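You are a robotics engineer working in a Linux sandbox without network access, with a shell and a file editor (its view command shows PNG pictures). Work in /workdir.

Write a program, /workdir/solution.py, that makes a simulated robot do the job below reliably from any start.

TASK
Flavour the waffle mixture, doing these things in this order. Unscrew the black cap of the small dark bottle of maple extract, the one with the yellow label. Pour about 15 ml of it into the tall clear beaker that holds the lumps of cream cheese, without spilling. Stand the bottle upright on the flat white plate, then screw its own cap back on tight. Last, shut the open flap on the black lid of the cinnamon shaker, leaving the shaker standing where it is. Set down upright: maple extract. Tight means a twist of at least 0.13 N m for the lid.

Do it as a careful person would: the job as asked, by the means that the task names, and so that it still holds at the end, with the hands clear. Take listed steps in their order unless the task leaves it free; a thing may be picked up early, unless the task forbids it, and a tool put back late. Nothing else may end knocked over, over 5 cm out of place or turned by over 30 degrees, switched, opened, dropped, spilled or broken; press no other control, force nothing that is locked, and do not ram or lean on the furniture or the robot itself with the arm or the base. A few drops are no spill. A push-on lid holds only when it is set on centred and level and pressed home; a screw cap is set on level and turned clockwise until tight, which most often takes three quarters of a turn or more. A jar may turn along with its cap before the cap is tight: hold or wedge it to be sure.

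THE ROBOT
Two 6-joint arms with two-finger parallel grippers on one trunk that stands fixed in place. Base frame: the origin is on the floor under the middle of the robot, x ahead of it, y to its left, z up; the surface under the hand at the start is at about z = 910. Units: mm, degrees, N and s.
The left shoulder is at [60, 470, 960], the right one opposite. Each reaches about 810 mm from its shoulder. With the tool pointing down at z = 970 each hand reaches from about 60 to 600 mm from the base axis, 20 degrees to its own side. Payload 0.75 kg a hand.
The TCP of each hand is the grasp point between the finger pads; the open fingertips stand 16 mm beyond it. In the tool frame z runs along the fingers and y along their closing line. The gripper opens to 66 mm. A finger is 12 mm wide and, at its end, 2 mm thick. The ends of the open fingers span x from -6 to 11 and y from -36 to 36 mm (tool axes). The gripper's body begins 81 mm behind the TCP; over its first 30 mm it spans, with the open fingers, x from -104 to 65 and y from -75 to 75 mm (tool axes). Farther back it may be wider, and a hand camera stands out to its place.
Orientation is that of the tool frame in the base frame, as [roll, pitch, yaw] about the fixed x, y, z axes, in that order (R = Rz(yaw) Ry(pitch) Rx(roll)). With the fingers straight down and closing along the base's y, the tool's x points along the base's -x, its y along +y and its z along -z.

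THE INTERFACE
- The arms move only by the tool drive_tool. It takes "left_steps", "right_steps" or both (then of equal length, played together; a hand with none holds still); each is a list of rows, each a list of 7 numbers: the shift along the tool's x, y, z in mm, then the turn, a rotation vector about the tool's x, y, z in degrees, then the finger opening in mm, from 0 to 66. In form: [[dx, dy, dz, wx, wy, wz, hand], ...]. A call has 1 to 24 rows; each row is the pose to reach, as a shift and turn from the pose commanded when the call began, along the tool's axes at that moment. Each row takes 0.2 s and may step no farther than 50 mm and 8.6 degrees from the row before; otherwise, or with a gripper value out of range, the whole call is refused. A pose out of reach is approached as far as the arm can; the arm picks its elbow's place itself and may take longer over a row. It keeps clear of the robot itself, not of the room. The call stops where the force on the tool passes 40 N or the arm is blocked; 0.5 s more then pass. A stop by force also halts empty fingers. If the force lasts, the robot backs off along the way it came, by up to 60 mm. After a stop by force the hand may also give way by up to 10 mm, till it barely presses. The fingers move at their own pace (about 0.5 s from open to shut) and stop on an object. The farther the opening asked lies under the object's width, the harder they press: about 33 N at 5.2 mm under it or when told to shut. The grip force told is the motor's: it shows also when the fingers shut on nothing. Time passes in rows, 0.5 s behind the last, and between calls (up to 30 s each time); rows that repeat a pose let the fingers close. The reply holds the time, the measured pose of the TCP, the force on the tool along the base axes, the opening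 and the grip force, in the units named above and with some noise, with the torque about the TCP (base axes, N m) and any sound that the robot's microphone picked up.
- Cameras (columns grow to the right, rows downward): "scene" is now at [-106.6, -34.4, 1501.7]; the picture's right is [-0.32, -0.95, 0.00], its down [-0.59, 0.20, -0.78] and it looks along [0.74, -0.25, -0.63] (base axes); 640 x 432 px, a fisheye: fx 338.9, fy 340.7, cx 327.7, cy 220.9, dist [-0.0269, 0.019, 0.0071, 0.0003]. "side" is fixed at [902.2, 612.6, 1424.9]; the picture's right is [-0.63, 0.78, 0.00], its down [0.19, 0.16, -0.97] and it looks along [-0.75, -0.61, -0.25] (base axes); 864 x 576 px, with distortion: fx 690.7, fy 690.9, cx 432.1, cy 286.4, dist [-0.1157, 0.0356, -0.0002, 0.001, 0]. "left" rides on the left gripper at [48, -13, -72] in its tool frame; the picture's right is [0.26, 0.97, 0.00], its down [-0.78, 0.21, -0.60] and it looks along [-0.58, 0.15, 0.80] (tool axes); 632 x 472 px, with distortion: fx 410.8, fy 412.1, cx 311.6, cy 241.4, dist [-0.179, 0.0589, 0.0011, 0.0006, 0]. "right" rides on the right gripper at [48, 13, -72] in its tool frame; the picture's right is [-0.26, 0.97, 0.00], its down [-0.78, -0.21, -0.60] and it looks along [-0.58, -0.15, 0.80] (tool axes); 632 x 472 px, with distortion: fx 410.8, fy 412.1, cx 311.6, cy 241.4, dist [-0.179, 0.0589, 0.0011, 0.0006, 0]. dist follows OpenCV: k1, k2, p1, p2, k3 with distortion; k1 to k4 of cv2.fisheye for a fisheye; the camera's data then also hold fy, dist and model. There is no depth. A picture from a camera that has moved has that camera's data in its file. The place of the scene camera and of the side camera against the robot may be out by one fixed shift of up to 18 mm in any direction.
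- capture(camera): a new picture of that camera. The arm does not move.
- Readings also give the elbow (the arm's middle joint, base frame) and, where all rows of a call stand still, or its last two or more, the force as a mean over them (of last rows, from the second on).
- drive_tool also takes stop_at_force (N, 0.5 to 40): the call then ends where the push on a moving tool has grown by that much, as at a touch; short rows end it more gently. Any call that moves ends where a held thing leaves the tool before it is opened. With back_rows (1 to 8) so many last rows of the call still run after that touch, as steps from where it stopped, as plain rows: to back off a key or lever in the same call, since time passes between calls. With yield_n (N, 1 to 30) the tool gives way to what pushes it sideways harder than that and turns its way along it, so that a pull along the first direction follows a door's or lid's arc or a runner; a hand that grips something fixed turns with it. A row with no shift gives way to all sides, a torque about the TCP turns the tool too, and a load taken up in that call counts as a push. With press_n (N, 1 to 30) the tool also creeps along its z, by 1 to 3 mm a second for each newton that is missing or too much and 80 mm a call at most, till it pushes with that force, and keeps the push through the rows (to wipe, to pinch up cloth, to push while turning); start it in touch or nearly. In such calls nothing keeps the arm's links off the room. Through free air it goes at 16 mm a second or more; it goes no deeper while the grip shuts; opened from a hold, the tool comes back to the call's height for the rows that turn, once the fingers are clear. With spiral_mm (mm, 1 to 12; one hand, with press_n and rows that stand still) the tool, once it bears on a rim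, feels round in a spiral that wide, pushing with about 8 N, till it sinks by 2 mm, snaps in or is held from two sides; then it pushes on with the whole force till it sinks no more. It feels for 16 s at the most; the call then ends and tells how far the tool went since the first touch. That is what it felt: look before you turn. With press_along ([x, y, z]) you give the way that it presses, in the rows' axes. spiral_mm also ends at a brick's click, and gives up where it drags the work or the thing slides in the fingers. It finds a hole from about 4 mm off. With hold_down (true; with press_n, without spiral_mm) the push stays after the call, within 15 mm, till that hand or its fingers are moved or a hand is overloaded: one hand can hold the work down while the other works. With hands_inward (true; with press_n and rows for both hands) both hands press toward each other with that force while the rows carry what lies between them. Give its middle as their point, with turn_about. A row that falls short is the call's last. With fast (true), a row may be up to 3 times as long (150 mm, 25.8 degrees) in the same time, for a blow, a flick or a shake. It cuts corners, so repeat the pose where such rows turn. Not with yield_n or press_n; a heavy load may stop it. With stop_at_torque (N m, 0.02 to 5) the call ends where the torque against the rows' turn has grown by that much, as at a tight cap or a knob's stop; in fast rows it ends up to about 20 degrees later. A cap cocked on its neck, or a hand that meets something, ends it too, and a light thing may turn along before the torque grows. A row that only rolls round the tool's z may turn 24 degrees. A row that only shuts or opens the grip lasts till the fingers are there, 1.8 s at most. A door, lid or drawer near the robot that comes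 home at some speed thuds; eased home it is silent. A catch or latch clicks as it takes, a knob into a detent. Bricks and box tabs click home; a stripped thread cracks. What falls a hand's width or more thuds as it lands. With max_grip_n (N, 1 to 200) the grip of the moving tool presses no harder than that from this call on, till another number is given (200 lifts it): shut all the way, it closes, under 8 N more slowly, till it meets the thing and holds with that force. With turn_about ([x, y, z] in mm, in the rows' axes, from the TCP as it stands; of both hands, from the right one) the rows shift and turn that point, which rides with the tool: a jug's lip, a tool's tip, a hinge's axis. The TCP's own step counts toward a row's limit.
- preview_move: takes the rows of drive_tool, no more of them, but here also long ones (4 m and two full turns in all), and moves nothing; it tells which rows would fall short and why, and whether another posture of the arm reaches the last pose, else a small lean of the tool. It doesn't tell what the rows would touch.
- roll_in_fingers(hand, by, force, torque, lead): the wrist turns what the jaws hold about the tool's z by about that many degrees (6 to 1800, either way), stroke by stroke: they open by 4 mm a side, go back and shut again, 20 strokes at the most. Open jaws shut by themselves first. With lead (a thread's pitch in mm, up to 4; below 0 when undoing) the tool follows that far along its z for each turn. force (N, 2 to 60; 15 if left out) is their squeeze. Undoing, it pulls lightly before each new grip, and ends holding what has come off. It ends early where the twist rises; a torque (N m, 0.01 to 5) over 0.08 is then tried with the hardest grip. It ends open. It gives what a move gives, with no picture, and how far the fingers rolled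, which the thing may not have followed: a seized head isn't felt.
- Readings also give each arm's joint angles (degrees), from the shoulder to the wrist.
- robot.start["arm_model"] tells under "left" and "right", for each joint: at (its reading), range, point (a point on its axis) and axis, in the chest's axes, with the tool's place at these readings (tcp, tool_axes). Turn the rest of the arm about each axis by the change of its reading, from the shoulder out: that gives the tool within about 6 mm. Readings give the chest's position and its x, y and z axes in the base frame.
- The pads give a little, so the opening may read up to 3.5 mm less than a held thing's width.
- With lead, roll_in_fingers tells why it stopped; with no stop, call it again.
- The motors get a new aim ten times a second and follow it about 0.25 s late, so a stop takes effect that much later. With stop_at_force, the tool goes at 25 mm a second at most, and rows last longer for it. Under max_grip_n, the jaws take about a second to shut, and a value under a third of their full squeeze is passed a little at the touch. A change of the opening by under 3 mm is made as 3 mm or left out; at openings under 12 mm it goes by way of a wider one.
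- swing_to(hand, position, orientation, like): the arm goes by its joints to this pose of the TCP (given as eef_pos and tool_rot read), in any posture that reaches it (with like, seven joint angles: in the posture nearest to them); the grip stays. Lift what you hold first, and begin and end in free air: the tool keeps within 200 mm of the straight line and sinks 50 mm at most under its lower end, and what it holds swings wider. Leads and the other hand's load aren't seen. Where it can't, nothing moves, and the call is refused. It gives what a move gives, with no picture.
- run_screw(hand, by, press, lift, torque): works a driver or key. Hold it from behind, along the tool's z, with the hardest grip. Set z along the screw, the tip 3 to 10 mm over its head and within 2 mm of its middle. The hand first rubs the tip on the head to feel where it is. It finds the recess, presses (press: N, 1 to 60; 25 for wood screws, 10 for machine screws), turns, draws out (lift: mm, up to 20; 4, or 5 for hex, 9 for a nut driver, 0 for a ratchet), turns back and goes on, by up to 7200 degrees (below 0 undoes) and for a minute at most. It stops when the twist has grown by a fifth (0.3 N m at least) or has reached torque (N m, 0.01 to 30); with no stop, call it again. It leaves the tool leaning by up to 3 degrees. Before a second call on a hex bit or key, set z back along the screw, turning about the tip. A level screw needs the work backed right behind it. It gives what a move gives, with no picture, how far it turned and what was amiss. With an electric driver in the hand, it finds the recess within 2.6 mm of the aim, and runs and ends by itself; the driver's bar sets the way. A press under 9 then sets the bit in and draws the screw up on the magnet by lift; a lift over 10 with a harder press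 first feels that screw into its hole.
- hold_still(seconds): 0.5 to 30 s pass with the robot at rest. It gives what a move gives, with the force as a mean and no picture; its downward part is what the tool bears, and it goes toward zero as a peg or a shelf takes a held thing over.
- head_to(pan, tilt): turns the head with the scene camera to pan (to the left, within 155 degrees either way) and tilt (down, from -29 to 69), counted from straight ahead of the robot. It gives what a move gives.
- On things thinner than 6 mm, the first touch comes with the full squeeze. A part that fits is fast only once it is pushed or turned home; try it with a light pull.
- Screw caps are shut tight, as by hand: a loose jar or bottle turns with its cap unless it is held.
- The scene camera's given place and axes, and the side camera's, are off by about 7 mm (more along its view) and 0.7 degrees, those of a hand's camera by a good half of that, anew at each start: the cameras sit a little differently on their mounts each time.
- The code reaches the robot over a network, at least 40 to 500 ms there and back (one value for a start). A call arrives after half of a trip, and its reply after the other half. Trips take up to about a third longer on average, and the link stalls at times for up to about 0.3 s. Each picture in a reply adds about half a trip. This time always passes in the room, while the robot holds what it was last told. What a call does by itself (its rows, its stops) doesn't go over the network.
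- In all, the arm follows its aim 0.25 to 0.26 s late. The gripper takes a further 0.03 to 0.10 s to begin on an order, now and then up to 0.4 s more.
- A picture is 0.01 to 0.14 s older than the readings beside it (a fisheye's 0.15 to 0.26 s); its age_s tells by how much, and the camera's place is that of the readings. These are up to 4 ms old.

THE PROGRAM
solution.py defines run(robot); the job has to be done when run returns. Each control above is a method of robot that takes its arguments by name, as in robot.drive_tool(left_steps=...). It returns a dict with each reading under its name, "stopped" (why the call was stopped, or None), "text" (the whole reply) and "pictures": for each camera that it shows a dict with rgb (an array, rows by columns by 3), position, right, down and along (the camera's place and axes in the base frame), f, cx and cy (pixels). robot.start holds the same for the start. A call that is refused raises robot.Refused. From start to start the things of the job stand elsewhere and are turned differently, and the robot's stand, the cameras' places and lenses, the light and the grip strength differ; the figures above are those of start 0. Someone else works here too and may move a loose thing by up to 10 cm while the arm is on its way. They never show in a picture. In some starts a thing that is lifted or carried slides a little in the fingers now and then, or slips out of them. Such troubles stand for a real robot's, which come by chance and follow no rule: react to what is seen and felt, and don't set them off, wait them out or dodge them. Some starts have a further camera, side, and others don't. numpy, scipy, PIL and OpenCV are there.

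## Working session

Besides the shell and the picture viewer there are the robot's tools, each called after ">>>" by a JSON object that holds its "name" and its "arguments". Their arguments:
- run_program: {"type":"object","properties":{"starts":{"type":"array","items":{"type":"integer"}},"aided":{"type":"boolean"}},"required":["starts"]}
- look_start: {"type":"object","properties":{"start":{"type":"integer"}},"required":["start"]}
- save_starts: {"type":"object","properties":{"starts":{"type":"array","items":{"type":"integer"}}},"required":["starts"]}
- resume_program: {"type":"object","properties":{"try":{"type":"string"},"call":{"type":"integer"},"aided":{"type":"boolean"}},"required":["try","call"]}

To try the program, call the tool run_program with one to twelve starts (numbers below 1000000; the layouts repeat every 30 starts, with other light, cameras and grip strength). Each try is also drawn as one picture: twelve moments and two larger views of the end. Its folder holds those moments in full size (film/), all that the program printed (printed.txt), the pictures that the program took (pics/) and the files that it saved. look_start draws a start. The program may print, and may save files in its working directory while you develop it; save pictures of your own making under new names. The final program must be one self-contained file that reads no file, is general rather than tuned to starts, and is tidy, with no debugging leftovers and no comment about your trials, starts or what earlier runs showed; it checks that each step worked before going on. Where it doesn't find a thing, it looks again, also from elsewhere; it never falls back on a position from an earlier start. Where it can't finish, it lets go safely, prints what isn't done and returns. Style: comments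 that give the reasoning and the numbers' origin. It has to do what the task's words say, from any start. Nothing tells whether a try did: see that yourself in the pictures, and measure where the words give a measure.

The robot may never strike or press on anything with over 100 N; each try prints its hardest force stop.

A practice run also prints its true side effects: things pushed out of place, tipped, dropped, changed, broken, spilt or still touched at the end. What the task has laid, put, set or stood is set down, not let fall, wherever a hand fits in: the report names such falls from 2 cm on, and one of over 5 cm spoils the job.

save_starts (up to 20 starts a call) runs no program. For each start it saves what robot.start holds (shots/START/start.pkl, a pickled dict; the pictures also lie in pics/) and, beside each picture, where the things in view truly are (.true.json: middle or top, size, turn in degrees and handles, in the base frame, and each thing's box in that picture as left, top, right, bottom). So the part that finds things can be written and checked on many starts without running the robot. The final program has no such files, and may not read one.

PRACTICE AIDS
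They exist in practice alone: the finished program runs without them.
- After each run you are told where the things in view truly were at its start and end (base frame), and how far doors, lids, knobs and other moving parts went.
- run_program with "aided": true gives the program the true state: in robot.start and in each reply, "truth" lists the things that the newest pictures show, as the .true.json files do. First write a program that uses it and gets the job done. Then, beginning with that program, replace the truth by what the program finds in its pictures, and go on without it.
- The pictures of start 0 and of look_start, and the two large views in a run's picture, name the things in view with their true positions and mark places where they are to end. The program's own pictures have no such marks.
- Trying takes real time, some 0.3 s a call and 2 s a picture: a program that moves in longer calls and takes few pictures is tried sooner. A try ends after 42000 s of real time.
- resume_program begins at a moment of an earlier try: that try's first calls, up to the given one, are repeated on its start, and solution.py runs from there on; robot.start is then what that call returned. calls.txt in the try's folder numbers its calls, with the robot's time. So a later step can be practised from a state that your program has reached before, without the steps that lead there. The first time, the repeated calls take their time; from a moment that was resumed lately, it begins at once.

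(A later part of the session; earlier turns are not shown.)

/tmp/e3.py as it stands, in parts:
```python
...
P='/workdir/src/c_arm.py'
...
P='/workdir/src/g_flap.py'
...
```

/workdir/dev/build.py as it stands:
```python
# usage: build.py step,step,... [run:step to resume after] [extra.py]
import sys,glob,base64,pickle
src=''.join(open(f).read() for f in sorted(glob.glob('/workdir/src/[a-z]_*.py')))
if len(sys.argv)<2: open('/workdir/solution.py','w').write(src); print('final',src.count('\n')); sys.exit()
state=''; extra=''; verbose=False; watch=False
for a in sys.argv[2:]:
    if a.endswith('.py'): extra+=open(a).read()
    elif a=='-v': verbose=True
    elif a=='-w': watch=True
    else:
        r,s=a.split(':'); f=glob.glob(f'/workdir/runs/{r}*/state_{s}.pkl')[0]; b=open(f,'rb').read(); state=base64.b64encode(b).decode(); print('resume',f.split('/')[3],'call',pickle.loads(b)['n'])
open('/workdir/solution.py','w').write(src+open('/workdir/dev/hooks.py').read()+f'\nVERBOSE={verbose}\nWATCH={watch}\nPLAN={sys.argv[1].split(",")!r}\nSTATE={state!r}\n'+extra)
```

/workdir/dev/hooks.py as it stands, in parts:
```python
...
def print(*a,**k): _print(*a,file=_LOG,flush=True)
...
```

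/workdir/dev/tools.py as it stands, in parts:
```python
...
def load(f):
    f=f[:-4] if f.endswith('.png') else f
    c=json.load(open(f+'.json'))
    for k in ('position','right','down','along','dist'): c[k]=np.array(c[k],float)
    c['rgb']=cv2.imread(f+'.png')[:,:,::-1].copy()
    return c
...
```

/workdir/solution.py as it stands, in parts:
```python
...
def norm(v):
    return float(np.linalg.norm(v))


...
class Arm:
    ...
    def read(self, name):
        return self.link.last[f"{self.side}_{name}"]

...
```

>>> {"name": "run_program", "arguments": {"starts": [35,39,44], "aided": true}}

```text
start 35: the program ran to its end; ended at 93 s after 54 calls; force stops 0; side effects: extract is still touched; extract/cap is still touched; picture: runs/103_start35/film.png
truly, at the start (base frame, mm): maple extract bottle middle [349.0, -127.0, 955.0], turned -50.0 degrees; mixing beaker middle [424.0, 46.0, 1005.0], turned -7.0 degrees; side plate middle [327.0, -289.0, 920.0], turned -146.0 degrees; cinnamon shaker flap middle [379.0, 180.0, 1055.0], turned to 88.0 degrees (shut 0.0, open 110.0); tongs middle [514.0, -431.0, 925.0], turned -90.0 degrees; cinnamon shaker cap middle [380.0, 180.0, 1029.0], turned -90.0 degrees; cereal bowl middle [564.0, 377.0, 962.0], turned -90.0 degrees; cinnamon shaker middle [380.0, 180.0, 972.0], turned -90.0 degrees; lid middle [349.0, -127.0, 995.0], turned -50.0 degrees; stick blender middle [575.0, -341.0, 940.0], turned -90.0 degrees; blender button middle [575.0, -232.0, 969.0], slid to -0.0 (shut 0.0, open 3.0)
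truly, at the end (base frame, mm): maple extract bottle middle [119.0, -39.0, 1033.0], turned -19.0 degrees; mixing beaker middle [424.0, 46.0, 1005.0], turned -7.0 degrees; side plate middle [327.0, -289.0, 920.0], turned -146.0 degrees; cinnamon shaker flap middle [379.0, 180.0, 1055.0], turned to 88.0 degrees (shut 0.0, open 110.0); lid middle [118.0, -38.0, 1099.0], turned -50.0 degrees; cream cheese slice middle [422.0, 31.0, 971.0]; cream cheese lump middle [420.0, 46.0, 939.0]; cinnamon shaker middle [380.0, 180.0, 972.0], turned -90.0 degrees; cinnamon shaker cap middle [380.0, 180.0, 1029.0], turned -90.0 degrees; sweetener bottle cap middle [518.0, -15.0, 917.0], turned -90.0 degrees
truly, parts that move: cinnamon shaker flap turns from 0 (shut) to 110 (open) degrees: 88 at the start, 88 to 88 on the way, 88 at the end; blender button slides from 0 (shut) to 3 (open) mm: -0 at the start, -0 to -0 on the way, -0 at the end; left gadget drawer slides from 0 (shut) to 360 (open) mm: 0 at the start, 0 to 0 on the way, 0 at the end; cutlery drawer slides from 0 (shut) to 360 (open) mm: 0 at the start, 0 to 0 on the way, 0 at the end

start 39: the program ran to its end; ended at 64 s after 43 calls; force stops 1, the hardest at 42 N; side effects: extract is still touched; picture: runs/103_start39/film.png
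truly, at the start (base frame, mm): maple extract bottle middle [475.0, -138.0, 955.0], turned 114.0 degrees; mixing beaker middle [500.0, 18.0, 1005.0], turned 178.0 degrees; side plate middle [376.0, -448.0, 920.0], turned 40.0 degrees; cinnamon shaker flap middle [429.0, 130.0, 1055.0], turned to 88.0 degrees (shut 0.0, open 110.0); tongs middle [564.0, -481.0, 925.0], turned -90.0 degrees; cinnamon shaker cap middle [430.0, 130.0, 1029.0], turned -90.0 degrees; cereal bowl middle [614.0, 327.0, 962.0], turned -90.0 degrees; lid middle [475.0, -138.0, 995.0], turned 114.0 degrees; cinnamon shaker middle [430.0, 130.0, 972.0], turned -90.0 degrees; stick blender middle [625.0, -391.0, 940.0], turned -90.0 degrees; blender button middle [625.0, -282.0, 969.0], slid to -0.0 (shut 0.0, open 3.0)
truly, at the end (base frame, mm): maple extract bottle middle [91.0, -35.0, 1035.0], turned 162.0 degrees; mixing beaker middle [500.0, 18.0, 1005.0], turned 178.0 degrees; side plate middle [376.0, -448.0, 920.0], turned 40.0 degrees; cinnamon shaker flap middle [429.0, 130.0, 1055.0], turned to 88.0 degrees (shut 0.0, open 110.0); lid middle [93.0, -34.0, 1075.0], turned 162.0 degrees; cinnamon shaker cap middle [430.0, 130.0, 1029.0], turned -90.0 degrees; cinnamon shaker middle [430.0, 130.0, 972.0], turned -90.0 degrees; cream cheese slice middle [501.0, 32.0, 971.0]; cream cheese lump middle [504.0, 18.0, 939.0]
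truly, parts that move: cinnamon shaker flap turns from 0 (shut) to 110 (open) degrees: 88 at the start, 88 to 88 on the way, 88 at the end; blender button slides from 0 (shut) to 3 (open) mm: -0 at the start, -0 to -0 on the way, -0 at the end; left gadget drawer slides from 0 (shut) to 360 (open) mm: 0 at the start, 0 to 0 on the way, 0 at the end
s stopped on its way")
<run_path>.Trouble: the right arm was stopped on its way

start 44: the program ran to its end; ended at 91 s after 62 calls; force stops 0; side effects: extract is still touched; extract/cap is still touched; picture: runs/103_start44/film.png
truly, at the start (base frame, mm): maple extract bottle middle [419.0, -144.0, 955.0], turned -23.0 degrees; mixing beaker middle [382.0, 33.0, 1005.0], turned -138.0 degrees; side plate middle [400.0, -334.0, 920.0], turned -30.0 degrees; cinnamon shaker flap middle [429.0, 180.0, 1055.0], turned to 88.0 degrees (shut 0.0, open 110.0); cinnamon shaker cap middle [430.0, 180.0, 1029.0], turned -90.0 degrees; tongs middle [564.0, -431.0, 925.0], turned -90.0 degrees; cinnamon shaker middle [430.0, 180.0, 972.0], turned -90.0 degrees; lid middle [419.0, -144.0, 995.0], turned -23.0 degrees; cereal bowl middle [614.0, 377.0, 962.0], turned -90.0 degrees; stick blender middle [625.0, -341.0, 940.0], turned -90.0 degrees; blender button middle [625.0, -232.0, 969.0], slid to -0.0 (shut 0.0, open 3.0)
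truly, at the end (base frame, mm): maple extract bottle middle [107.0, -35.0, 1035.0], turned 17.0 degrees; mixing beaker middle [382.0, 33.0, 1005.0], turned -138.0 degrees; side plate middle [400.0, -334.0, 920.0], turned -30.0 degrees; cinnamon shaker flap middle [429.0, 180.0, 1055.0], turned to 88.0 degrees (shut 0.0, open 110.0); lid middle [108.0, -34.0, 1099.0], turned -13.0 degrees; cream cheese slice middle [373.0, 44.0, 971.0]; cream cheese lump middle [385.0, 36.0, 939.0]; cinnamon shaker middle [430.0, 180.0, 972.0], turned -90.0 degrees; cinnamon shaker cap middle [430.0, 180.0, 1029.0], turned -90.0 degrees
truly, parts that move: cinnamon shaker flap turns from 0 (shut) to 110 (open) degrees: 88 at the start, 88 to 88 on the way, 88 at the end; blender button slides from 0 (shut) to 3 (open) mm: -0 at the start, -0 to -0 on the way, -0 at the end; left gadget drawer slides from 0 (shut) to 360 (open) mm: 0 at the start, 0 to 0 on the way, 0 at the end
```

```bash
cd /workdir; grep -v "'right') CAPPED 0\.[0-2]" runs/103_start39/log.txt | cut -c1-260 | tail -16; ls runs/103_start39/pics/*.png | tail -6; python3 - <<'EOF'
import glob,cv2,numpy as np
fs=sorted(glob.glob('/workdir/runs/103_start39/pics/*.png'))
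sel=[[f for f in fs if 'left' in f][-2]]+fs[-3:]
ims=[cv2.resize(cv2.imread(f),(640,470)) for f in sel]
ims=[np.clip(255*(i/255.)**0.6,0,255).astype(np.uint8) for i in ims]
cv2.imwrite('/workdir/m1.png',np.vstack([np.hstack(ims[:2]),np.hstack(ims[2:])])); print(sel)
EOF
```

```text
   find (24, 'right') CAPPED 0.40 [115.2 -18.7 991.4] d [ 3.   4.  -3.1] lean [ -3.7 -18.4]
   find (24, 'right') CAPPED 0.62 [ 116.6    4.2 1004. ] d [ 3.  14.5  4.5] lean [ -4.8 -34.7]
   find (24, 'right') CAPPED 0.62 [ 116.6    4.3 1004.1] d [ 1.7  3.8 -3.6] lean [ -4.9 -34.8]
   find (24, 'right') CAPPED 0.32 [ 117.5   14.6 1016.3] d [ 1.5  5.8 -2.1] lean [ -6.6 -47.6]
UPRIGHT 25 [ 83.6 -13.3 123.   -0.4  21.5   0.4] [40.4 -1.3 44.7] [-45.    0.8 -35.5] maple  [97.0, -33.0, 1021.0] y163.0 t4 | lid [98.0, -31.0, 1061.0] y163.0 t4 | rel 0
== fake_swivel call 25 t 36.9 real 67 maple  [97.0, -33.0, 1021.0] y163.0 t4 | lid [98.0, -31.0, 1061.0] y163.0 t4 | rel 0
   find (29, 'left') LABELLED_SIDE 0.85 [ 85.3 -63.1 966.5] d [-24.6 -19.2  -6.8] lean [-0.7  2. ]
   find (32, 'left') LABELLED_SIDE 0.81 [ 89.2 -60.8 972.5] d [3.9 2.2 6. ] lean [-1.4 -1.4]
   find (34, 'left') LABELLED_SIDE 0.70 [ 93.1 -58.7 973.9] d [4.  2.1 1.5] lean [-1.8 -2.1]
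   fingers 0 37 left [ 93.  -59.  996.1] q [ 87.8  15.8 124.5   4.8 -48.7  -4.9] lead [-0.3 -1.9 -0.1  0.  -0.3  0.3] gap 34.0 F [-0.2, -10.5, -6.3] T 0.06
== hand_to_left call 37 t 59.3 real 42 maple  [99.0, -32.0, 1029.0] y163.0 t3 | lid [99.0, -30.0, 1069.0] y163.0 t3 | rel 0
   fingers 66 39 right [ 114.6  -50.6 1040.8] q [ 82.6 -13.9 122.5  -0.1  21.5  -0.7] lead [ 1.  -1.3 -0.5 -0.5  0.   1.4] gap 64.8 F [7.9, 9.0, 0.6] T -0.03
   STOP 40 stopped in row 3 (right hand): the force on the tool passed its limit at 42 N (the readings are from after the stop) (hand on the other arm); the commanded pose is now the measured one
FAIL unscrew [('unscrew', 1331), ('release', 1288), ('go', 710), ('move', 686)] <run_path>.Trouble: the right arm was stopped on its way
    40 left [  84.1  -62.5 1002.4] q [ 88.6  15.7 123.7   4.3 -48.7  -3.9] lead [-1.2 -1.8  0.7  0.5 -0.3 -0.7] gap 33.5 F [-0.3, -7.7, 2.9] T 0.03
    40 right [ 114.9  -55.1 1047. ] q [ 82.7 -15.1 122.5  -1.3  22.6   2. ] lead [0. 0. 0. 0. 0. 0.] gap 65.8 F [-0.9, -4.8, 0.7] T -0.04
runs/103_start39/pics/034_left.png
runs/103_start39/pics/037_left.png
runs/103_start39/pics/040_left.png
runs/103_start39/pics/048_scene.png
runs/103_start39/pics/049_left.png
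runs/103_start39/pics/050_right.png
['/workdir/runs/103_start39/pics/040_left.png', '/workdir/runs/103_start39/pics/048_scene.png', '/workdir/runs/103_start39/pics/049_left.png', '/workdir/runs/103_start39/pics/050_right.png']
```

View /workdir/m1.png

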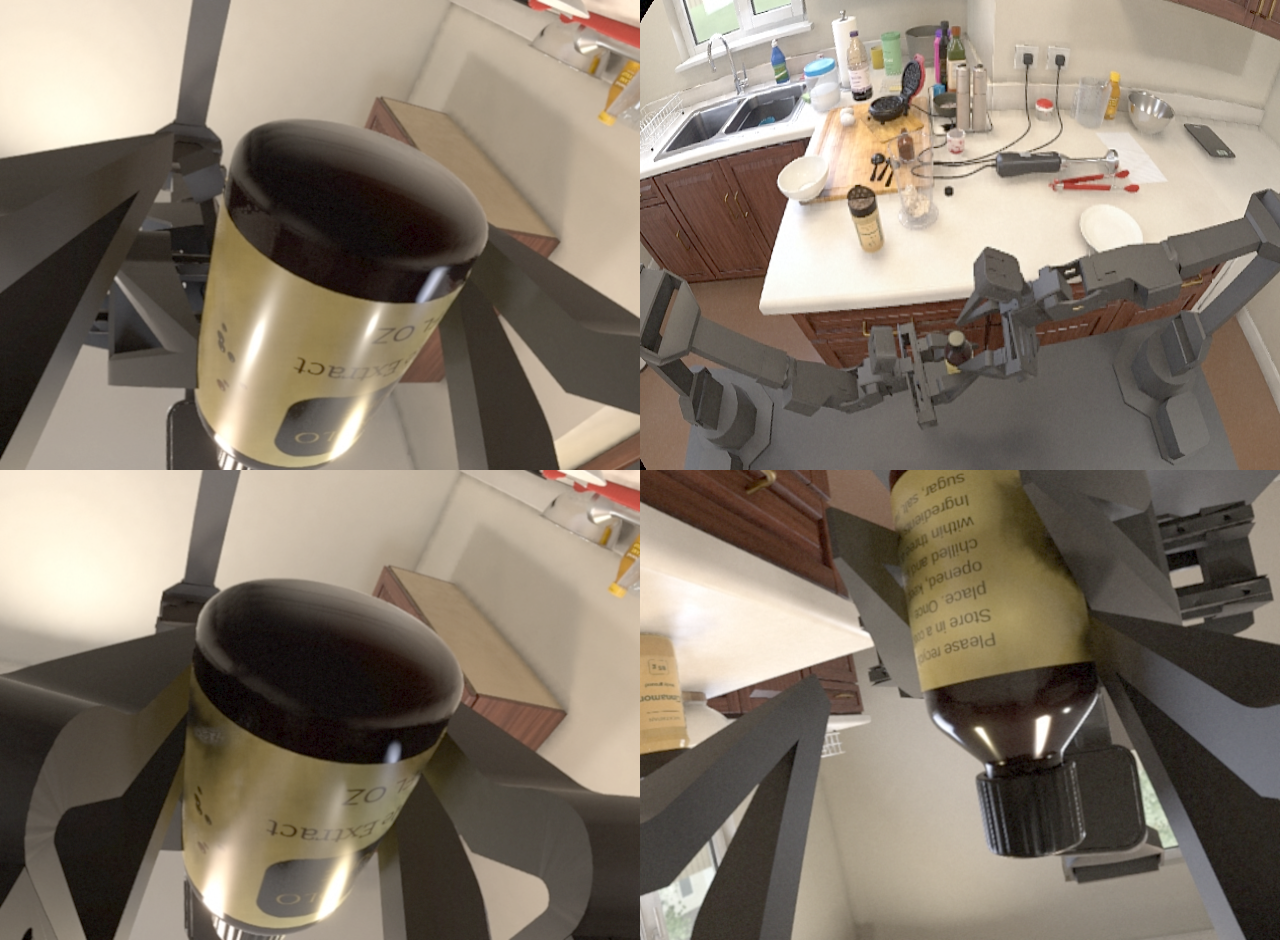

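```bash
cd /workdir; python3 dev/build.py; python3 -m py_compile solution.py && echo ok; diff final_100.py solution.py; awk 'length>120' solution.py | wc -l; cp -r src src_bak_0400
```

```text
final 1877
ok
871a872,874
> # The joints from the shoulder on, with the hand drawn in and pointing down. Between this and level
> # its tall back passes 50 mm short of the other hand at the station.
> FOLDED = np.array([-30, 135, 0, 55, 0])
1276c1279
<         """The wrist bends up for a level hand so near the shoulder. The arm turns first, folded."""
---
>         """The wrist bends up for a level hand so near the shoulder. The arm turns first, then folds."""
1278a1282
>         arm.move(np.r_[ready[0], FOLDED])
1285c1289,1290
<         arm.swing(np.r_[arm.joints[0], self.home[arm][1:]])
---
>         arm.swing(np.r_[arm.joints[0], FOLDED])
>         arm.move(np.r_[arm.joints[0], self.home[arm][1:]])
0
```

>>> {"name": "run_program", "arguments": {"starts": [216,217,218,219,220,221,222,223,224,225,226,227]}}

```text
start 216: the program ran to its end; ended at 427 s after 350 calls; force stops 2, the hardest at 40 N; side effects: none; picture: runs/104_start216/film.png
truly, at the start (base frame, mm): maple extract bottle middle [355.0, -183.0, 955.0], turned -11.0 degrees; mixing beaker middle [326.0, 47.0, 1005.0], turned -166.0 degrees; side plate middle [390.0, -313.0, 920.0], turned 90.0 degrees; cinnamon shaker flap middle [379.0, 180.0, 1055.0], turned to 88.0 degrees (shut 0.0, open 110.0); tongs middle [514.0, -431.0, 925.0], turned -90.0 degrees; cinnamon shaker cap middle [380.0, 180.0, 1029.0], turned -90.0 degrees; lid middle [355.0, -183.0, 995.0], turned -11.0 degrees; cereal bowl middle [564.0, 377.0, 962.0], turned -90.0 degrees; cinnamon shaker middle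 [380.0, 180.0, 972.0], turned -90.0 degrees; stick blender middle [575.0, -341.0, 940.0], turned -90.0 degrees; blender button middle [575.0, -232.0, 969.0], slid to -0.0 (shut 0.0, open 3.0)
truly, at the end (base frame, mm): maple extract bottle middle [389.0, -311.0, 962.0], turned 147.0 degrees; mixing beaker middle [326.0, 47.0, 1005.0], turned -166.0 degrees; side plate middle [390.0, -313.0, 920.0], turned 90.0 degrees; cinnamon shaker flap middle [366.0, 180.0, 1041.0], turned to -0.0 degrees (shut 0.0, open 110.0); lid middle [389.0, -311.0, 1002.0], turned -146.0 degrees; tongs middle [514.0, -431.0, 925.0], turned -90.0 degrees; cinnamon shaker cap middle [380.0, 180.0, 1029.0], turned -90.0 degrees; cereal bowl middle [564.0, 377.0, 962.0], turned -90.0 degrees; cinnamon shaker middle [380.0, 180.0, 972.0], turned -90.0 degrees; stick blender middle [575.0, -341.0, 940.0], turned -90.0 degrees; blender button middle [575.0, -232.0, 969.0], slid to -0.0 (shut 0.0, open 3.0); paper towel middle [640.0, -638.0, 911.0], its own corners [[503.0, -568.0, 911.0], [508.0, -718.0, 911.0], [777.0, -708.0, 911.0], [772.0, -558.0, 911.0]], 100% lying open
truly, parts that move: cinnamon shaker flap turns from 0 (shut) to 110 (open) degrees: 88 at the start, -0 to 88 on the way, -0 at the end; blender button slides from 0 (shut) to 3 (open) mm: -0 at the start, -0 to -0 on the way, -0 at the end; left gadget drawer slides from 0 (shut) to 360 (open) mm: 0 at the start, 0 to 0 on the way, 0 at the end; cutlery drawer slides from 0 (shut) to 360 (open) mm: 0 at the start, 0 to 0 on the way, 0 at the end; right gadget drawer slides from 0 (shut) to 360 (open) mm: 0 at the start, 0 to 0 on the way, 0 at the end

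start 217: the program ran to its end; ended at 527 s after 326 calls; force stops 1, the hardest at 40 N; side effects: none; picture: runs/104_start217/film.png
truly, at the start (base frame, mm): maple extract bottle middle [374.0, -193.0, 955.0], turned -5.0 degrees; mixing beaker middle [416.0, 36.0, 1005.0], turned 116.0 degrees; side plate middle [329.0, -374.0, 920.0], turned 100.0 degrees; cinnamon shaker flap middle [379.0, 180.0, 1055.0], turned to 88.0 degrees (shut 0.0, open 110.0); tongs middle [514.0, -431.0, 925.0], turned -90.0 degrees; cinnamon shaker cap middle [380.0, 180.0, 1029.0], turned -90.0 degrees; lid middle [374.0, -193.0, 995.0], turned -5.0 degrees; cereal bowl middle [564.0, 377.0, 962.0], turned -90.0 degrees; blender beater disc middle [575.0, -517.0, 940.0], turned to -0.0 degrees (shut 0.0, open 360.0); cinnamon shaker middle [380.0, 180.0, 972.0], turned -90.0 degrees; stick blender middle [575.0, -341.0, 940.0], turned -90.0 degrees; blender button middle [575.0, -232.0, 969.0], slid to -0.0 (shut 0.0, open 3.0)
truly, at the end (base frame, mm): maple extract bottle middle [347.0, -369.0, 962.0], turned 134.0 degrees; mixing beaker middle [416.0, 36.0, 1005.0], turned 116.0 degrees; side plate middle [329.0, -374.0, 920.0], turned 100.0 degrees; cinnamon shaker flap middle [366.0, 180.0, 1041.0], turned to -0.0 degrees (shut 0.0, open 110.0); lid middle [347.0, -369.0, 1002.0], turned -164.0 degrees; cinnamon shaker cap middle [380.0, 180.0, 1029.0], turned -90.0 degrees; tongs middle [514.0, -431.0, 925.0], turned -90.0 degrees; cereal bowl middle [564.0, 377.0, 962.0], turned -90.0 degrees; cinnamon shaker middle [380.0, 180.0, 972.0], turned -90.0 degrees; blender beater disc middle [575.0, -517.0, 940.0], turned to -0.0 degrees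 (shut 0.0, open 360.0); stick blender middle [575.0, -341.0, 940.0], turned -90.0 degrees; blender button middle [575.0, -232.0, 969.0], slid to -0.0 (shut 0.0, open 3.0)
truly, parts that move: cinnamon shaker flap turns from 0 (shut) to 110 (open) degrees: 88 at the start, -0 to 88 on the way, -0 at the end; blender beater disc turns from 0 (shut) to 360 (open) degrees: -0 at the start, -0 to -0 on the way, -0 at the end; blender button slides from 0 (shut) to 3 (open) mm: -0 at the start, -0 to -0 on the way, -0 at the end; left gadget drawer slides from 0 (shut) to 360 (open) mm: 0 at the start, 0 to 0 on the way, 0 at the end; cutlery drawer slides from 0 (shut) to 360 (open) mm: 0 at the start, 0 to 0 on the way, 0 at the end; right gadget drawer slides from 0 (shut) to 360 (open) mm: 0 at the start, 0 to 0 on the way, 0 at the end

start 218: the program ran to its end; ended at 608 s after 503 calls; force stops 0; side effects: none; picture: runs/104_start218/film.png
truly, at the start (base frame, mm): maple extract bottle middle [364.0, 30.0, 955.0], turned -102.0 degrees; mixing beaker middle [450.0, 46.0, 1005.0], turned -90.0 degrees; side plate middle [342.0, -172.0, 920.0], turned 19.0 degrees; cinnamon shaker flap middle [379.0, 180.0, 1055.0], turned to 88.0 degrees (shut 0.0, open 110.0); tongs middle [514.0, -431.0, 925.0], turned -90.0 degrees; cinnamon shaker cap middle [380.0, 180.0, 1029.0], turned -90.0 degrees; cereal bowl middle [564.0, 377.0, 962.0], turned -90.0 degrees; cinnamon shaker middle [380.0, 180.0, 972.0], turned -90.0 degrees; stick blender middle [575.0, -341.0, 940.0], turned -90.0 degrees; blender button middle [575.0, -232.0, 969.0], slid to -0.0 (shut 0.0, open 3.0); paper towel middle [640.0, -638.0, 911.0], its own corners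 [[503.0, -568.0, 911.0], [508.0, -718.0, 911.0], [777.0, -708.0, 911.0], [772.0, -558.0, 911.0]], 100% lying open
truly, at the end (base frame, mm): maple extract bottle middle [359.0, -156.0, 962.0], turned 81.0 degrees; mixing beaker middle [450.0, 46.0, 1005.0], turned -90.0 degrees; side plate middle [342.0, -172.0, 920.0], turned 19.0 degrees; cinnamon shaker flap middle [366.0, 180.0, 1041.0], turned to -0.0 degrees (shut 0.0, open 110.0); cinnamon shaker cap middle [380.0, 180.0, 1029.0], turned -90.0 degrees; tongs middle [514.0, -431.0, 925.0], turned -90.0 degrees; cereal bowl middle [564.0, 377.0, 962.0], turned -90.0 degrees; lid middle [359.0, -156.0, 1002.0], turned 147.0 degrees; cinnamon shaker middle [380.0, 180.0, 972.0], turned -90.0 degrees; stick blender middle [575.0, -341.0, 940.0], turned -90.0 degrees; blender button middle [575.0, -232.0, 969.0], slid to -0.0 (shut 0.0, open 3.0)
truly, parts that move: cinnamon shaker flap turns from 0 (shut) to 110 (open) degrees: 88 at the start, -0 to 88 on the way, -0 at the end; blender button slides from 0 (shut) to 3 (open) mm: -0 at the start, -0 to -0 on the way, -0 at the end; cutlery drawer slides from 0 (shut) to 360 (open) mm: 0 at the start, 0 to 0 on the way, 0 at the end; left gadget drawer slides from 0 (shut) to 360 (open) mm: 0 at the start, 0 to 0 on the way, 0 at the end; right gadget drawer slides from 0 (shut) to 360 (open) mm: 0 at the start, 0 to 0 on the way, 0 at the end

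start 219: the program ran to its end; ended at 534 s after 361 calls; force stops 2, the hardest at 40 N; side effects: none; picture: runs/104_start219/film.png
truly, at the start (base frame, mm): maple extract bottle middle [475.0, -138.0, 955.0], turned 114.0 degrees; mixing beaker middle [500.0, 18.0, 1005.0], turned 178.0 degrees; side plate middle [376.0, -448.0, 920.0], turned 40.0 degrees; cinnamon shaker flap middle [429.0, 130.0, 1055.0], turned to 88.0 degrees (shut 0.0, open 110.0); tongs middle [564.0, -481.0, 925.0], turned -90.0 degrees; cinnamon shaker cap middle [430.0, 130.0, 1029.0], turned -90.0 degrees; cereal bowl middle [614.0, 327.0, 962.0], turned -90.0 degrees; blender beater disc middle [625.0, -567.0, 940.0], turned to -0.0 degrees (shut 0.0, open 360.0); lid middle [475.0, -138.0, 995.0], turned 114.0 degrees; cinnamon shaker middle [430.0, 130.0, 972.0], turned -90.0 degrees; stick blender middle [625.0, -391.0, 940.0], turned -90.0 degrees; blender button middle [625.0, -282.0, 969.0], slid to -0.0 (shut 0.0, open 3.0)
truly, at the end (base frame, mm): maple extract bottle middle [378.0, -443.0, 962.0], turned -116.0 degrees; mixing beaker middle [500.0, 18.0, 1005.0], turned 178.0 degrees; side plate middle [376.0, -448.0, 920.0], turned 39.0 degrees; cinnamon shaker flap middle [416.0, 130.0, 1041.0], turned to -0.0 degrees (shut 0.0, open 110.0); lid middle [378.0, -443.0, 1002.0], turned -48.0 degrees; tongs middle [564.0, -481.0, 925.0], turned -90.0 degrees; cinnamon shaker cap middle [430.0, 130.0, 1029.0], turned -90.0 degrees; cereal bowl middle [614.0, 327.0, 962.0], turned -90.0 degrees; cinnamon shaker middle [430.0, 130.0, 972.0], turned -90.0 degrees; blender beater disc middle [625.0, -567.0, 940.0], turned to -0.0 degrees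 (shut 0.0, open 360.0); stick blender middle [625.0, -391.0, 940.0], turned -90.0 degrees; blender button middle [625.0, -282.0, 969.0], slid to -0.0 (shut 0.0, open 3.0)
truly, parts that move: cinnamon shaker flap turns from 0 (shut) to 110 (open) degrees: 88 at the start, -0 to 88 on the way, -0 at the end; blender beater disc turns from 0 (shut) to 360 (open) degrees: -0 at the start, -0 to -0 on the way, -0 at the end; blender button slides from 0 (shut) to 3 (open) mm: -0 at the start, -0 to -0 on the way, -0 at the end; left gadget drawer slides from 0 (shut) to 360 (open) mm: 0 at the start, 0 to 0 on the way, 0 at the end; right gadget drawer slides from 0 (shut) to 360 (open) mm: 0 at the start, 0 to 0 on the way, 0 at the end; cutlery drawer slides from 0 (shut) to 360 (open) mm: 0 at the start, 0 to 0 on the way, 0 at the end

start 220: the program ran to its end; ended at 436 s after 348 calls; force stops 0; side effects: none; picture: runs/104_start220/film.png
truly, at the start (base frame, mm): maple extract bottle middle [368.0, -5.0, 955.0], turned 11.0 degrees; mixing beaker middle [474.0, -24.0, 1005.0], turned -24.0 degrees; side plate middle [414.0, -222.0, 920.0], turned -115.0 degrees; cinnamon shaker flap middle [429.0, 130.0, 1055.0], turned to 88.0 degrees (shut 0.0, open 110.0); tongs middle [564.0, -481.0, 925.0], turned -90.0 degrees; cinnamon shaker cap middle [430.0, 130.0, 1029.0], turned -90.0 degrees; cereal bowl middle [614.0, 327.0, 962.0], turned -90.0 degrees; cinnamon shaker middle [430.0, 130.0, 972.0], turned -90.0 degrees; stick blender middle [625.0, -391.0, 940.0], turned -90.0 degrees; blender button middle [625.0, -282.0, 969.0], slid to -0.0 (shut 0.0, open 3.0)
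truly, at the end (base frame, mm): maple extract bottle middle [392.0, -207.0, 962.0], turned -170.0 degrees; mixing beaker middle [474.0, -24.0, 1005.0], turned -24.0 degrees; side plate middle [414.0, -222.0, 920.0], turned -115.0 degrees; cinnamon shaker flap middle [416.0, 130.0, 1041.0], turned to -0.0 degrees (shut 0.0, open 110.0); lid middle [392.0, -207.0, 1002.0], turned -109.0 degrees; tongs middle [564.0, -481.0, 925.0], turned -90.0 degrees; cinnamon shaker cap middle [430.0, 130.0, 1029.0], turned -90.0 degrees; cereal bowl middle [614.0, 327.0, 962.0], turned -90.0 degrees; cinnamon shaker middle [430.0, 130.0, 972.0], turned -90.0 degrees; stick blender middle [625.0, -391.0, 940.0], turned -90.0 degrees; blender button middle [625.0, -282.0, 969.0], slid to -0.0 (shut 0.0, open 3.0)
truly, parts that move: cinnamon shaker flap turns from 0 (shut) to 110 (open) degrees: 88 at the start, -0 to 88 on the way, -0 at the end; blender button slides from 0 (shut) to 3 (open) mm: -0 at the start, -0 to -0 on the way, -0 at the end; cutlery drawer slides from 0 (shut) to 360 (open) mm: 0 at the start, 0 to 0 on the way, 0 at the end; left gadget drawer slides from 0 (shut) to 360 (open) mm: 0 at the start, 0 to 0 on the way, 0 at the end; right gadget drawer slides from 0 (shut) to 360 (open) mm: 0 at the start, 0 to 0 on the way, 0 at the end

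start 221: the program ran to its end; ended at 468 s after 370 calls; force stops 1, the hardest at 40 N; side effects: none; picture: runs/104_start221/film.png
truly, at the start (base frame, mm): maple extract bottle middle [562.0, -35.0, 955.0], turned 61.0 degrees; mixing beaker middle [605.0, 125.0, 1005.0], turned 98.0 degrees; side plate middle [535.0, -244.0, 920.0], turned 134.0 degrees; cinnamon shaker flap middle [579.0, 280.0, 1055.0], turned to 88.0 degrees (shut 0.0, open 110.0); cinnamon shaker cap middle [580.0, 280.0, 1029.0], turned -90.0 degrees; cinnamon shaker middle [580.0, 280.0, 972.0], turned -90.0 degrees
truly, at the end (base frame, mm): maple extract bottle middle [504.0, -251.0, 962.0], turned -138.0 degrees; mixing beaker middle [605.0, 125.0, 1005.0], turned 98.0 degrees; side plate middle [535.0, -244.0, 920.0], turned 133.0 degrees; cinnamon shaker flap middle [566.0, 280.0, 1041.0], turned to -0.0 degrees (shut 0.0, open 110.0); lid middle [504.0, -251.0, 1002.0], turned -74.0 degrees; cinnamon shaker cap middle [580.0, 280.0, 1029.0], turned -90.0 degrees; cinnamon shaker middle [580.0, 280.0, 972.0], turned -90.0 degrees
truly, parts that move: cinnamon shaker flap turns from 0 (shut) to 110 (open) degrees: 88 at the start, -0 to 88 on the way, -0 at the end; blender button slides from 0 (shut) to 3 (open) mm: -0 at the start, -0 to -0 on the way, -0 at the end; left gadget drawer slides from 0 (shut) to 360 (open) mm: 0 at the start, 0 to 0 on the way, 0 at the end; blender beater disc turns from 0 (shut) to 360 (open) degrees: -0 at the start, -0 to -0 on the way, -0 at the end; right gadget drawer slides from 0 (shut) to 360 (open) mm: 0 at the start, 0 to 0 on the way, 0 at the end; cutlery drawer slides from 0 (shut) to 360 (open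) mm: 0 at the start, 0 to 0 on the way, 0 at the end

start 222: the program ran to its end; ended at 555 s after 455 calls; force stops 0; side effects: none; picture: runs/104_start222/film.png
truly, at the start (base frame, mm): maple extract bottle middle [498.0, -167.0, 955.0], turned -158.0 degrees; mixing beaker middle [479.0, -65.0, 1005.0], turned 83.0 degrees; side plate middle [410.0, -331.0, 920.0], turned -4.0 degrees; cinnamon shaker flap middle [429.0, 130.0, 1055.0], turned to 88.0 degrees (shut 0.0, open 110.0); tongs middle [564.0, -481.0, 925.0], turned -90.0 degrees; cinnamon shaker cap middle [430.0, 130.0, 1029.0], turned -90.0 degrees; lid middle [498.0, -167.0, 995.0], turned -158.0 degrees; cereal bowl middle [614.0, 327.0, 962.0], turned -90.0 degrees; cinnamon shaker middle [430.0, 130.0, 972.0], turned -90.0 degrees; stick blender middle [625.0, -391.0, 940.0], turned -90.0 degrees; blender button middle [625.0, -282.0, 969.0], slid to -0.0 (shut 0.0, open 3.0)
truly, at the end (base frame, mm): maple extract bottle middle [413.0, -330.0, 962.0], turned -57.0 degrees; mixing beaker middle [479.0, -65.0, 1005.0], turned 83.0 degrees; side plate middle [410.0, -331.0, 920.0], turned -5.0 degrees; cinnamon shaker flap middle [416.0, 130.0, 1041.0], turned to -0.0 degrees (shut 0.0, open 110.0); lid middle [413.0, -330.0, 1002.0], turned 7.0 degrees; tongs middle [564.0, -481.0, 925.0], turned -90.0 degrees; cinnamon shaker cap middle [430.0, 130.0, 1029.0], turned -90.0 degrees; cereal bowl middle [614.0, 327.0, 962.0], turned -90.0 degrees; cinnamon shaker middle [430.0, 130.0, 972.0], turned -90.0 degrees; stick blender middle [625.0, -391.0, 940.0], turned -90.0 degrees; blender button middle [625.0, -282.0, 969.0], slid to -0.0 (shut 0.0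, open 3.0)
truly, parts that move: cinnamon shaker flap turns from 0 (shut) to 110 (open) degrees: 88 at the start, -0 to 88 on the way, -0 at the end; blender button slides from 0 (shut) to 3 (open) mm: -0 at the start, -0 to -0 on the way, -0 at the end; left gadget drawer slides from 0 (shut) to 360 (open) mm: 0 at the start, 0 to 0 on the way, 0 at the end; right gadget drawer slides from 0 (shut) to 360 (open) mm: 0 at the start, 0 to 0 on the way, 0 at the end; cutlery drawer slides from 0 (shut) to 360 (open) mm: 0 at the start, 0 to 0 on the way, 0 at the end

start 223: the program ran to its end; ended at 419 s after 330 calls; force stops 2, the hardest at 40 N; side effects: none; picture: runs/104_start223/film.png
truly, at the start (base frame, mm): maple extract bottle middle [299.0, -184.0, 955.0], turned 91.0 degrees; mixing beaker middle [370.0, -47.0, 1005.0], turned -70.0 degrees; side plate middle [347.0, -331.0, 920.0], turned 28.0 degrees; cinnamon shaker flap middle [379.0, 130.0, 1055.0], turned to 88.0 degrees (shut 0.0, open 110.0); tongs middle [514.0, -481.0, 925.0], turned -90.0 degrees; lid middle [299.0, -184.0, 995.0], turned 91.0 degrees; cereal bowl middle [564.0, 327.0, 962.0], turned -90.0 degrees; cinnamon shaker cap middle [380.0, 130.0, 1029.0], turned -90.0 degrees; stick blender middle [575.0, -391.0, 940.0], turned -90.0 degrees; blender button middle [575.0, -282.0, 969.0], slid to -0.0 (shut 0.0, open 3.0); cinnamon shaker middle [380.0, 130.0, 972.0], turned -90.0 degrees; left gadget drawer middle [447.0, -343.0, 758.0], slid to 0.0 (shut 0.0, open 360.0)
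truly, at the end (base frame, mm): maple extract bottle middle [341.0, -332.0, 962.0], turned -78.0 degrees; mixing beaker middle [370.0, -47.0, 1005.0], turned -70.0 degrees; side plate middle [347.0, -331.0, 920.0], turned 27.0 degrees; cinnamon shaker flap middle [366.0, 130.0, 1041.0], turned to -0.0 degrees (shut 0.0, open 110.0); lid middle [341.0, -332.0, 1002.0], turned -22.0 degrees; tongs middle [514.0, -481.0, 925.0], turned -90.0 degrees; cereal bowl middle [564.0, 327.0, 962.0], turned -90.0 degrees; cinnamon shaker cap middle [380.0, 130.0, 1029.0], turned -90.0 degrees; stick blender middle [575.0, -391.0, 940.0], turned -90.0 degrees; blender button middle [575.0, -282.0, 969.0], slid to -0.0 (shut 0.0, open 3.0); cinnamon shaker middle [380.0, 130.0, 972.0], turned -90.0 degrees
truly, parts that move: cinnamon shaker flap turns from 0 (shut) to 110 (open) degrees: 88 at the start, -0 to 88 on the way, -0 at the end; blender button slides from 0 (shut) to 3 (open) mm: -0 at the start, -0 to -0 on the way, -0 at the end; left gadget drawer slides from 0 (shut) to 360 (open) mm: 0 at the start, 0 to 0 on the way, 0 at the end; cutlery drawer slides from 0 (shut) to 360 (open) mm: 0 at the start, 0 to 0 on the way, 0 at the end; right gadget drawer slides from 0 (shut) to 360 (open) mm: 0 at the start, 0 to 0 on the way, 0 at the end

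start 224: the program ran to its end; ended at 417 s after 335 calls; force stops 0; side effects: none; picture: runs/104_start224/film.png
truly, at the start (base frame, mm): maple extract bottle middle [419.0, -144.0, 955.0], turned -23.0 degrees; mixing beaker middle [382.0, 33.0, 1005.0], turned -138.0 degrees; side plate middle [400.0, -334.0, 920.0], turned -30.0 degrees; cinnamon shaker flap middle [429.0, 180.0, 1055.0], turned to 88.0 degrees (shut 0.0, open 110.0); cinnamon shaker cap middle [430.0, 180.0, 1029.0], turned -90.0 degrees; tongs middle [564.0, -431.0, 925.0], turned -90.0 degrees; cinnamon shaker middle [430.0, 180.0, 972.0], turned -90.0 degrees; lid middle [419.0, -144.0, 995.0], turned -23.0 degrees; cereal bowl middle [614.0, 377.0, 962.0], turned -90.0 degrees; stick blender middle [625.0, -341.0, 940.0], turned -90.0 degrees; blender button middle [625.0, -232.0, 969.0], slid to -0.0 (shut 0.0, open 3.0)
truly, at the end (base frame, mm): maple extract bottle middle [395.0, -307.0, 962.0], turned 115.0 degrees; mixing beaker middle [382.0, 33.0, 1005.0], turned -138.0 degrees; side plate middle [400.0, -334.0, 920.0], turned -30.0 degrees; cinnamon shaker flap middle [416.0, 180.0, 1041.0], turned to -0.0 degrees (shut 0.0, open 110.0); lid middle [395.0, -307.0, 1002.0], turned 176.0 degrees; cinnamon shaker cap middle [430.0, 180.0, 1029.0], turned -90.0 degrees; tongs middle [564.0, -431.0, 925.0], turned -90.0 degrees; cinnamon shaker middle [430.0, 180.0, 972.0], turned -90.0 degrees; cereal bowl middle [614.0, 377.0, 962.0], turned -90.0 degrees; stick blender middle [625.0, -341.0, 940.0], turned -90.0 degrees; blender button middle [625.0, -232.0, 969.0], slid to -0.0 (shut 0.0, open 3.0)
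truly, parts that move: cinnamon shaker flap turns from 0 (shut) to 110 (open) degrees: 88 at the start, -0 to 88 on the way, -0 at the end; blender button slides from 0 (shut) to 3 (open) mm: -0 at the start, -0 to -0 on the way, -0 at the end; left gadget drawer slides from 0 (shut) to 360 (open) mm: 0 at the start, 0 to 0 on the way, 0 at the end; right gadget drawer slides from 0 (shut) to 360 (open) mm: 0 at the start, 0 to 0 on the way, 0 at the end; cutlery drawer slides from 0 (shut) to 360 (open) mm: 0 at the start, 0 to 0 on the way, 0 at the end

start 225: the program ran to its end; ended at 616 s after 346 calls; force stops 2, the hardest at 40 N; side effects: none; picture: runs/104_start225/film.png
truly, at the start (base frame, mm): maple extract bottle middle [540.0, -167.0, 955.0], turned 131.0 degrees; mixing beaker middle [403.0, -79.0, 1005.0], turned 164.0 degrees; side plate middle [460.0, -373.0, 920.0], turned -148.0 degrees; cinnamon shaker flap middle [479.0, 80.0, 1055.0], turned to 88.0 degrees (shut 0.0, open 110.0); tongs middle [614.0, -531.0, 925.0], turned -90.0 degrees; lid middle [540.0, -167.0, 995.0], turned 131.0 degrees; blender button middle [675.0, -332.0, 969.0], slid to -0.0 (shut 0.0, open 3.0); cinnamon shaker cap middle [480.0, 80.0, 1029.0], turned -90.0 degrees; stick blender middle [675.0, -441.0, 940.0], turned -90.0 degrees
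truly, at the end (base frame, mm): maple extract bottle middle [460.0, -368.0, 962.0], turned -132.0 degrees; mixing beaker middle [403.0, -79.0, 1005.0], turned 164.0 degrees; side plate middle [460.0, -373.0, 920.0], turned -148.0 degrees; cinnamon shaker flap middle [466.0, 80.0, 1041.0], turned to -0.0 degrees (shut 0.0, open 110.0); lid middle [460.0, -368.0, 1002.0], turned -77.0 degrees; tongs middle [614.0, -531.0, 925.0], turned -90.0 degrees; cinnamon shaker cap middle [480.0, 80.0, 1029.0], turned -89.0 degrees; blender button middle [675.0, -332.0, 969.0], slid to -0.0 (shut 0.0, open 3.0)
truly, parts that move: cinnamon shaker flap turns from 0 (shut) to 110 (open) degrees: 88 at the start, -0 to 88 on the way, -0 at the end; blender button slides from 0 (shut) to 3 (open) mm: -0 at the start, -0 to -0 on the way, -0 at the end; left gadget drawer slides from 0 (shut) to 360 (open) mm: 0 at the start, 0 to 0 on the way, 0 at the end; right gadget drawer slides from 0 (shut) to 360 (open) mm: 0 at the start, 0 to 0 on the way, 0 at the end; cutlery drawer slides from 0 (shut) to 360 (open) mm: 0 at the start, 0 to 0 on the way, 0 at the end

start 226: the program ran to its end; ended at 454 s after 381 calls; force stops 2, the hardest at 40 N; side effects: none; picture: runs/104_start226/film.png
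truly, at the start (base frame, mm): maple extract bottle middle [457.0, -51.0, 955.0], turned -75.0 degrees; mixing beaker middle [410.0, 200.0, 1005.0], turned 118.0 degrees; side plate middle [402.0, -225.0, 920.0], turned 35.0 degrees; cinnamon shaker flap middle [429.0, 330.0, 1055.0], turned to 88.0 degrees (shut 0.0, open 110.0); cinnamon shaker cap middle [430.0, 330.0, 1029.0], turned -90.0 degrees; cinnamon shaker middle [430.0, 330.0, 972.0], turned -90.0 degrees; cream cheese slice middle [423.0, 207.0, 971.0]; cream cheese lump middle [412.0, 197.0, 939.0]; cereal bowl middle [614.0, 527.0, 962.0], turned -90.0 degrees; blender beater disc middle [625.0, -367.0, 940.0], turned to -0.0 degrees (shut 0.0, open 360.0); tongs middle [564.0, -281.0, 925.0], turned -90.0 degrees
truly, at the end (base frame, mm): maple extract bottle middle [404.0, -224.0, 962.0], turned 76.0 degrees; mixing beaker middle [410.0, 200.0, 1005.0], turned 118.0 degrees; side plate middle [402.0, -225.0, 920.0], turned 35.0 degrees; cinnamon shaker flap middle [416.0, 330.0, 1041.0], turned to -0.0 degrees (shut 0.0, open 110.0); cinnamon shaker cap middle [430.0, 330.0, 1029.0], turned -90.0 degrees; cinnamon shaker middle [430.0, 330.0, 972.0], turned -90.0 degrees; lid middle [404.0, -224.0, 1002.0], turned 139.0 degrees; cream cheese slice middle [423.0, 207.0, 971.0]; cream cheese lump middle [412.0, 197.0, 939.0]; cereal bowl middle [614.0, 527.0, 962.0], turned -90.0 degrees; blender beater disc middle [625.0, -367.0, 940.0], turned to -0.0 degrees (shut 0.0, open 360.0); tongs middle [564.0, -281.0, 925.0], turned -90.0 degrees
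truly, parts that move: cinnamon shaker flap turns from 0 (shut) to 110 (open) degrees: 88 at the start, -0 to 91.9 on the way, -0 at the end; blender beater disc turns from 0 (shut) to 360 (open) degrees: -0 at the start, -0 to -0 on the way, -0 at the end; blender button slides from 0 (shut) to 3 (open) mm: -0 at the start, -0 to -0 on the way, -0 at the end; left gadget drawer slides from 0 (shut) to 360 (open) mm: 0 at the start, 0 to 0 on the way, 0 at the end; right gadget drawer slides from 0 (shut) to 360 (open) mm: 0 at the start, 0 to 0 on the way, 0 at the end; cutlery drawer slides from 0 (shut) to 360 (open) mm: 0 at the start, 0 to 0 on the way, 0 at the end

start 227: the program ran to its end; ended at 394 s after 308 calls; force stops 1, the hardest at 40 N; side effects: none; picture: runs/104_start227/film.png
truly, at the start (base frame, mm): maple extract bottle middle [313.0, -133.0, 955.0], turned 116.0 degrees; mixing beaker middle [428.0, -2.0, 1005.0], turned -163.0 degrees; side plate middle [434.0, -389.0, 920.0], turned -98.0 degrees; cinnamon shaker flap middle [429.0, 130.0, 1055.0], turned to 88.0 degrees (shut 0.0, open 110.0); tongs middle [564.0, -481.0, 925.0], turned -90.0 degrees; lid middle [313.0, -133.0, 995.0], turned 116.0 degrees; cinnamon shaker cap middle [430.0, 130.0, 1029.0], turned -90.0 degrees; cereal bowl middle [614.0, 327.0, 962.0], turned -90.0 degrees; blender beater disc middle [625.0, -567.0, 940.0], turned to -0.0 degrees (shut 0.0, open 360.0); cinnamon shaker middle [430.0, 130.0, 972.0], turned -90.0 degrees; stick blender middle [625.0, -391.0, 940.0], turned -90.0 degrees; blender button middle [625.0, -282.0, 969.0], slid to -0.0 (shut 0.0, open 3.0)
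truly, at the end (base frame, mm): maple extract bottle middle [431.0, -393.0, 962.0], turned -160.0 degrees; mixing beaker middle [428.0, -2.0, 1005.0], turned -163.0 degrees; side plate middle [434.0, -389.0, 920.0], turned -98.0 degrees; cinnamon shaker flap middle [416.0, 130.0, 1041.0], turned to -0.0 degrees (shut 0.0, open 110.0); lid middle [431.0, -393.0, 1002.0], turned -92.0 degrees; tongs middle [564.0, -481.0, 925.0], turned -90.0 degrees; cinnamon shaker cap middle [430.0, 130.0, 1029.0], turned -90.0 degrees; cereal bowl middle [614.0, 327.0, 962.0], turned -90.0 degrees; blender beater disc middle [625.0, -567.0, 940.0], turned to -0.0 degrees (shut 0.0, open 360.0); cinnamon shaker middle [430.0, 130.0, 972.0], turned -90.0 degrees; stick blender middle [625.0, -391.0, 940.0], turned -90.0 degrees; blender button middle [625.0, -282.0, 969.0], slid to -0.0 (shut 0.0, open 3.0)
truly, parts that move: cinnamon shaker flap turns from 0 (shut) to 110 (open) degrees: 88 at the start, -0 to 88 on the way, -0 at the end; blender beater disc turns from 0 (shut) to 360 (open) degrees: -0 at the start, -0 to -0 on the way, -0 at the end; blender button slides from 0 (shut) to 3 (open) mm: -0 at the start, -0 to -0 on the way, -0 at the end; left gadget drawer slides from 0 (shut) to 360 (open) mm: 0 at the start, 0 to 0 on the way, 0 at the end; cutlery drawer slides from 0 (shut) to 360 (open) mm: 0 at the start, 0 to 0 on the way, 0 at the end; right gadget drawer slides from 0 (shut) to 360 (open) mm: 0 at the start, 0 to 0 on the way, 0 at the end
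```

```bash
cd /workdir; cp solution.py final_104.py; for r in runs/104_start*; do echo "$r: printed=[$(cat $r/printed.txt | tr '\n' ' ' | cut -c1-200)] $(cmp -s $r/solution.py solution.py && echo same) swings=$(grep -c swing_to $r/calls.txt) first_swing=$(grep -m1 swing_to $r/calls.txt)"; done
python3 - <<'EOF'
import glob,cv2,json,numpy as np
ims=[]
for r in sorted(glob.glob('/workdir/runs/104_start*')):
    # the last right-hand picture taken from low beside the beaker
    fs=sorted(glob.glob(r+'/pics/*_right.json')); P=np.array([json.load(open(f))['position'] for f in fs])
    same=[i for i in range(3,len(fs)) if np.linalg.norm(P[i]-P[i-3])<1.5 and P[i][2]<1060]
    f=fs[same[-1]][:-5]+'.png'; im=cv2.imread(f)[::-1,::-1]
    im=np.ascontiguousarray(cv2.resize(im,(400,299))); cv2.putText(im,r[-3:],(5,22),0,0.8,(0,0,255),2); ims.append(im)
cv2.imwrite('/workdir/m1.png',np.vstack([np.hstack(ims[i:i+4]) for i in (0,4,8)]))
ims=[]
for r in sorted(glob.glob('/workdir/runs/104_start*')):
    n=int(open(r+'/calls.txt').read().split('swing_to')[0].strip().split('\n')[-1].split()[0])
    if n<40: continue
    fs=sorted(glob.glob(r+'/pics/*_scene.png')); k=[l for l in open(r+'/calls.txt') if 'capture' in l]
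    print(r[-3:],n,[f[-13:-10] for f in fs])
EOF
```

```text
runs/104_start216: printed=[] same swings=8 first_swing=24 34.8 s swing_to
runs/104_start217: printed=[] same swings=6 first_swing=20 39.8 s swing_to
runs/104_start218: printed=[] same swings=8 first_swing=70 109.0 s swing_to
runs/104_start219: printed=[] same swings=6 first_swing=58 95.2 s swing_to
runs/104_start220: printed=[] same swings=6 first_swing=62 91.8 s swing_to
runs/104_start221: printed=[] same swings=4 first_swing=61 88.1 s swing_to
runs/104_start222: printed=[] same swings=4 first_swing=56 80.1 s swing_to
runs/104_start223: printed=[] same swings=8 first_swing=20 31.8 s swing_to
runs/104_start224: printed=[] same swings=8 first_swing=20 32.2 s swing_to
runs/104_start225: printed=[] same swings=4 first_swing=62 116.5 s swing_to
runs/104_start226: printed=[] same swings=8 first_swing=66 83.7 s swing_to
runs/104_start227: printed=[] same swings=8 first_swing=23 35.6 s swing_to
218 70 ['000', '003', '004', '008', '013', '016', '034', '060', '062', '065', '138', '160', '166', '240', '519']
219 58 ['000', '003', '004', '006', '009', '027', '048', '050', '108', '129', '133', '224', '378']
220 62 ['000', '003', '004', '007', '011', '014', '030', '053', '055', '110', '130', '138', '204', '360']
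221 61 ['000', '003', '004', '007', '010', '028', '051', '053', '117', '137', '141', '213', '378']
222 56 ['000', '003', '004', '006', '020', '041', '043', '117', '137', '142', '217', '473']
225 62 ['000', '003', '004', '007', '010', '032', '056', '058', '114', '135', '139', '217', '360']
226 66 ['000', '003', '004', '007', '010', '029', '053', '055', '058', '116', '136', '143', '214', '390']
```

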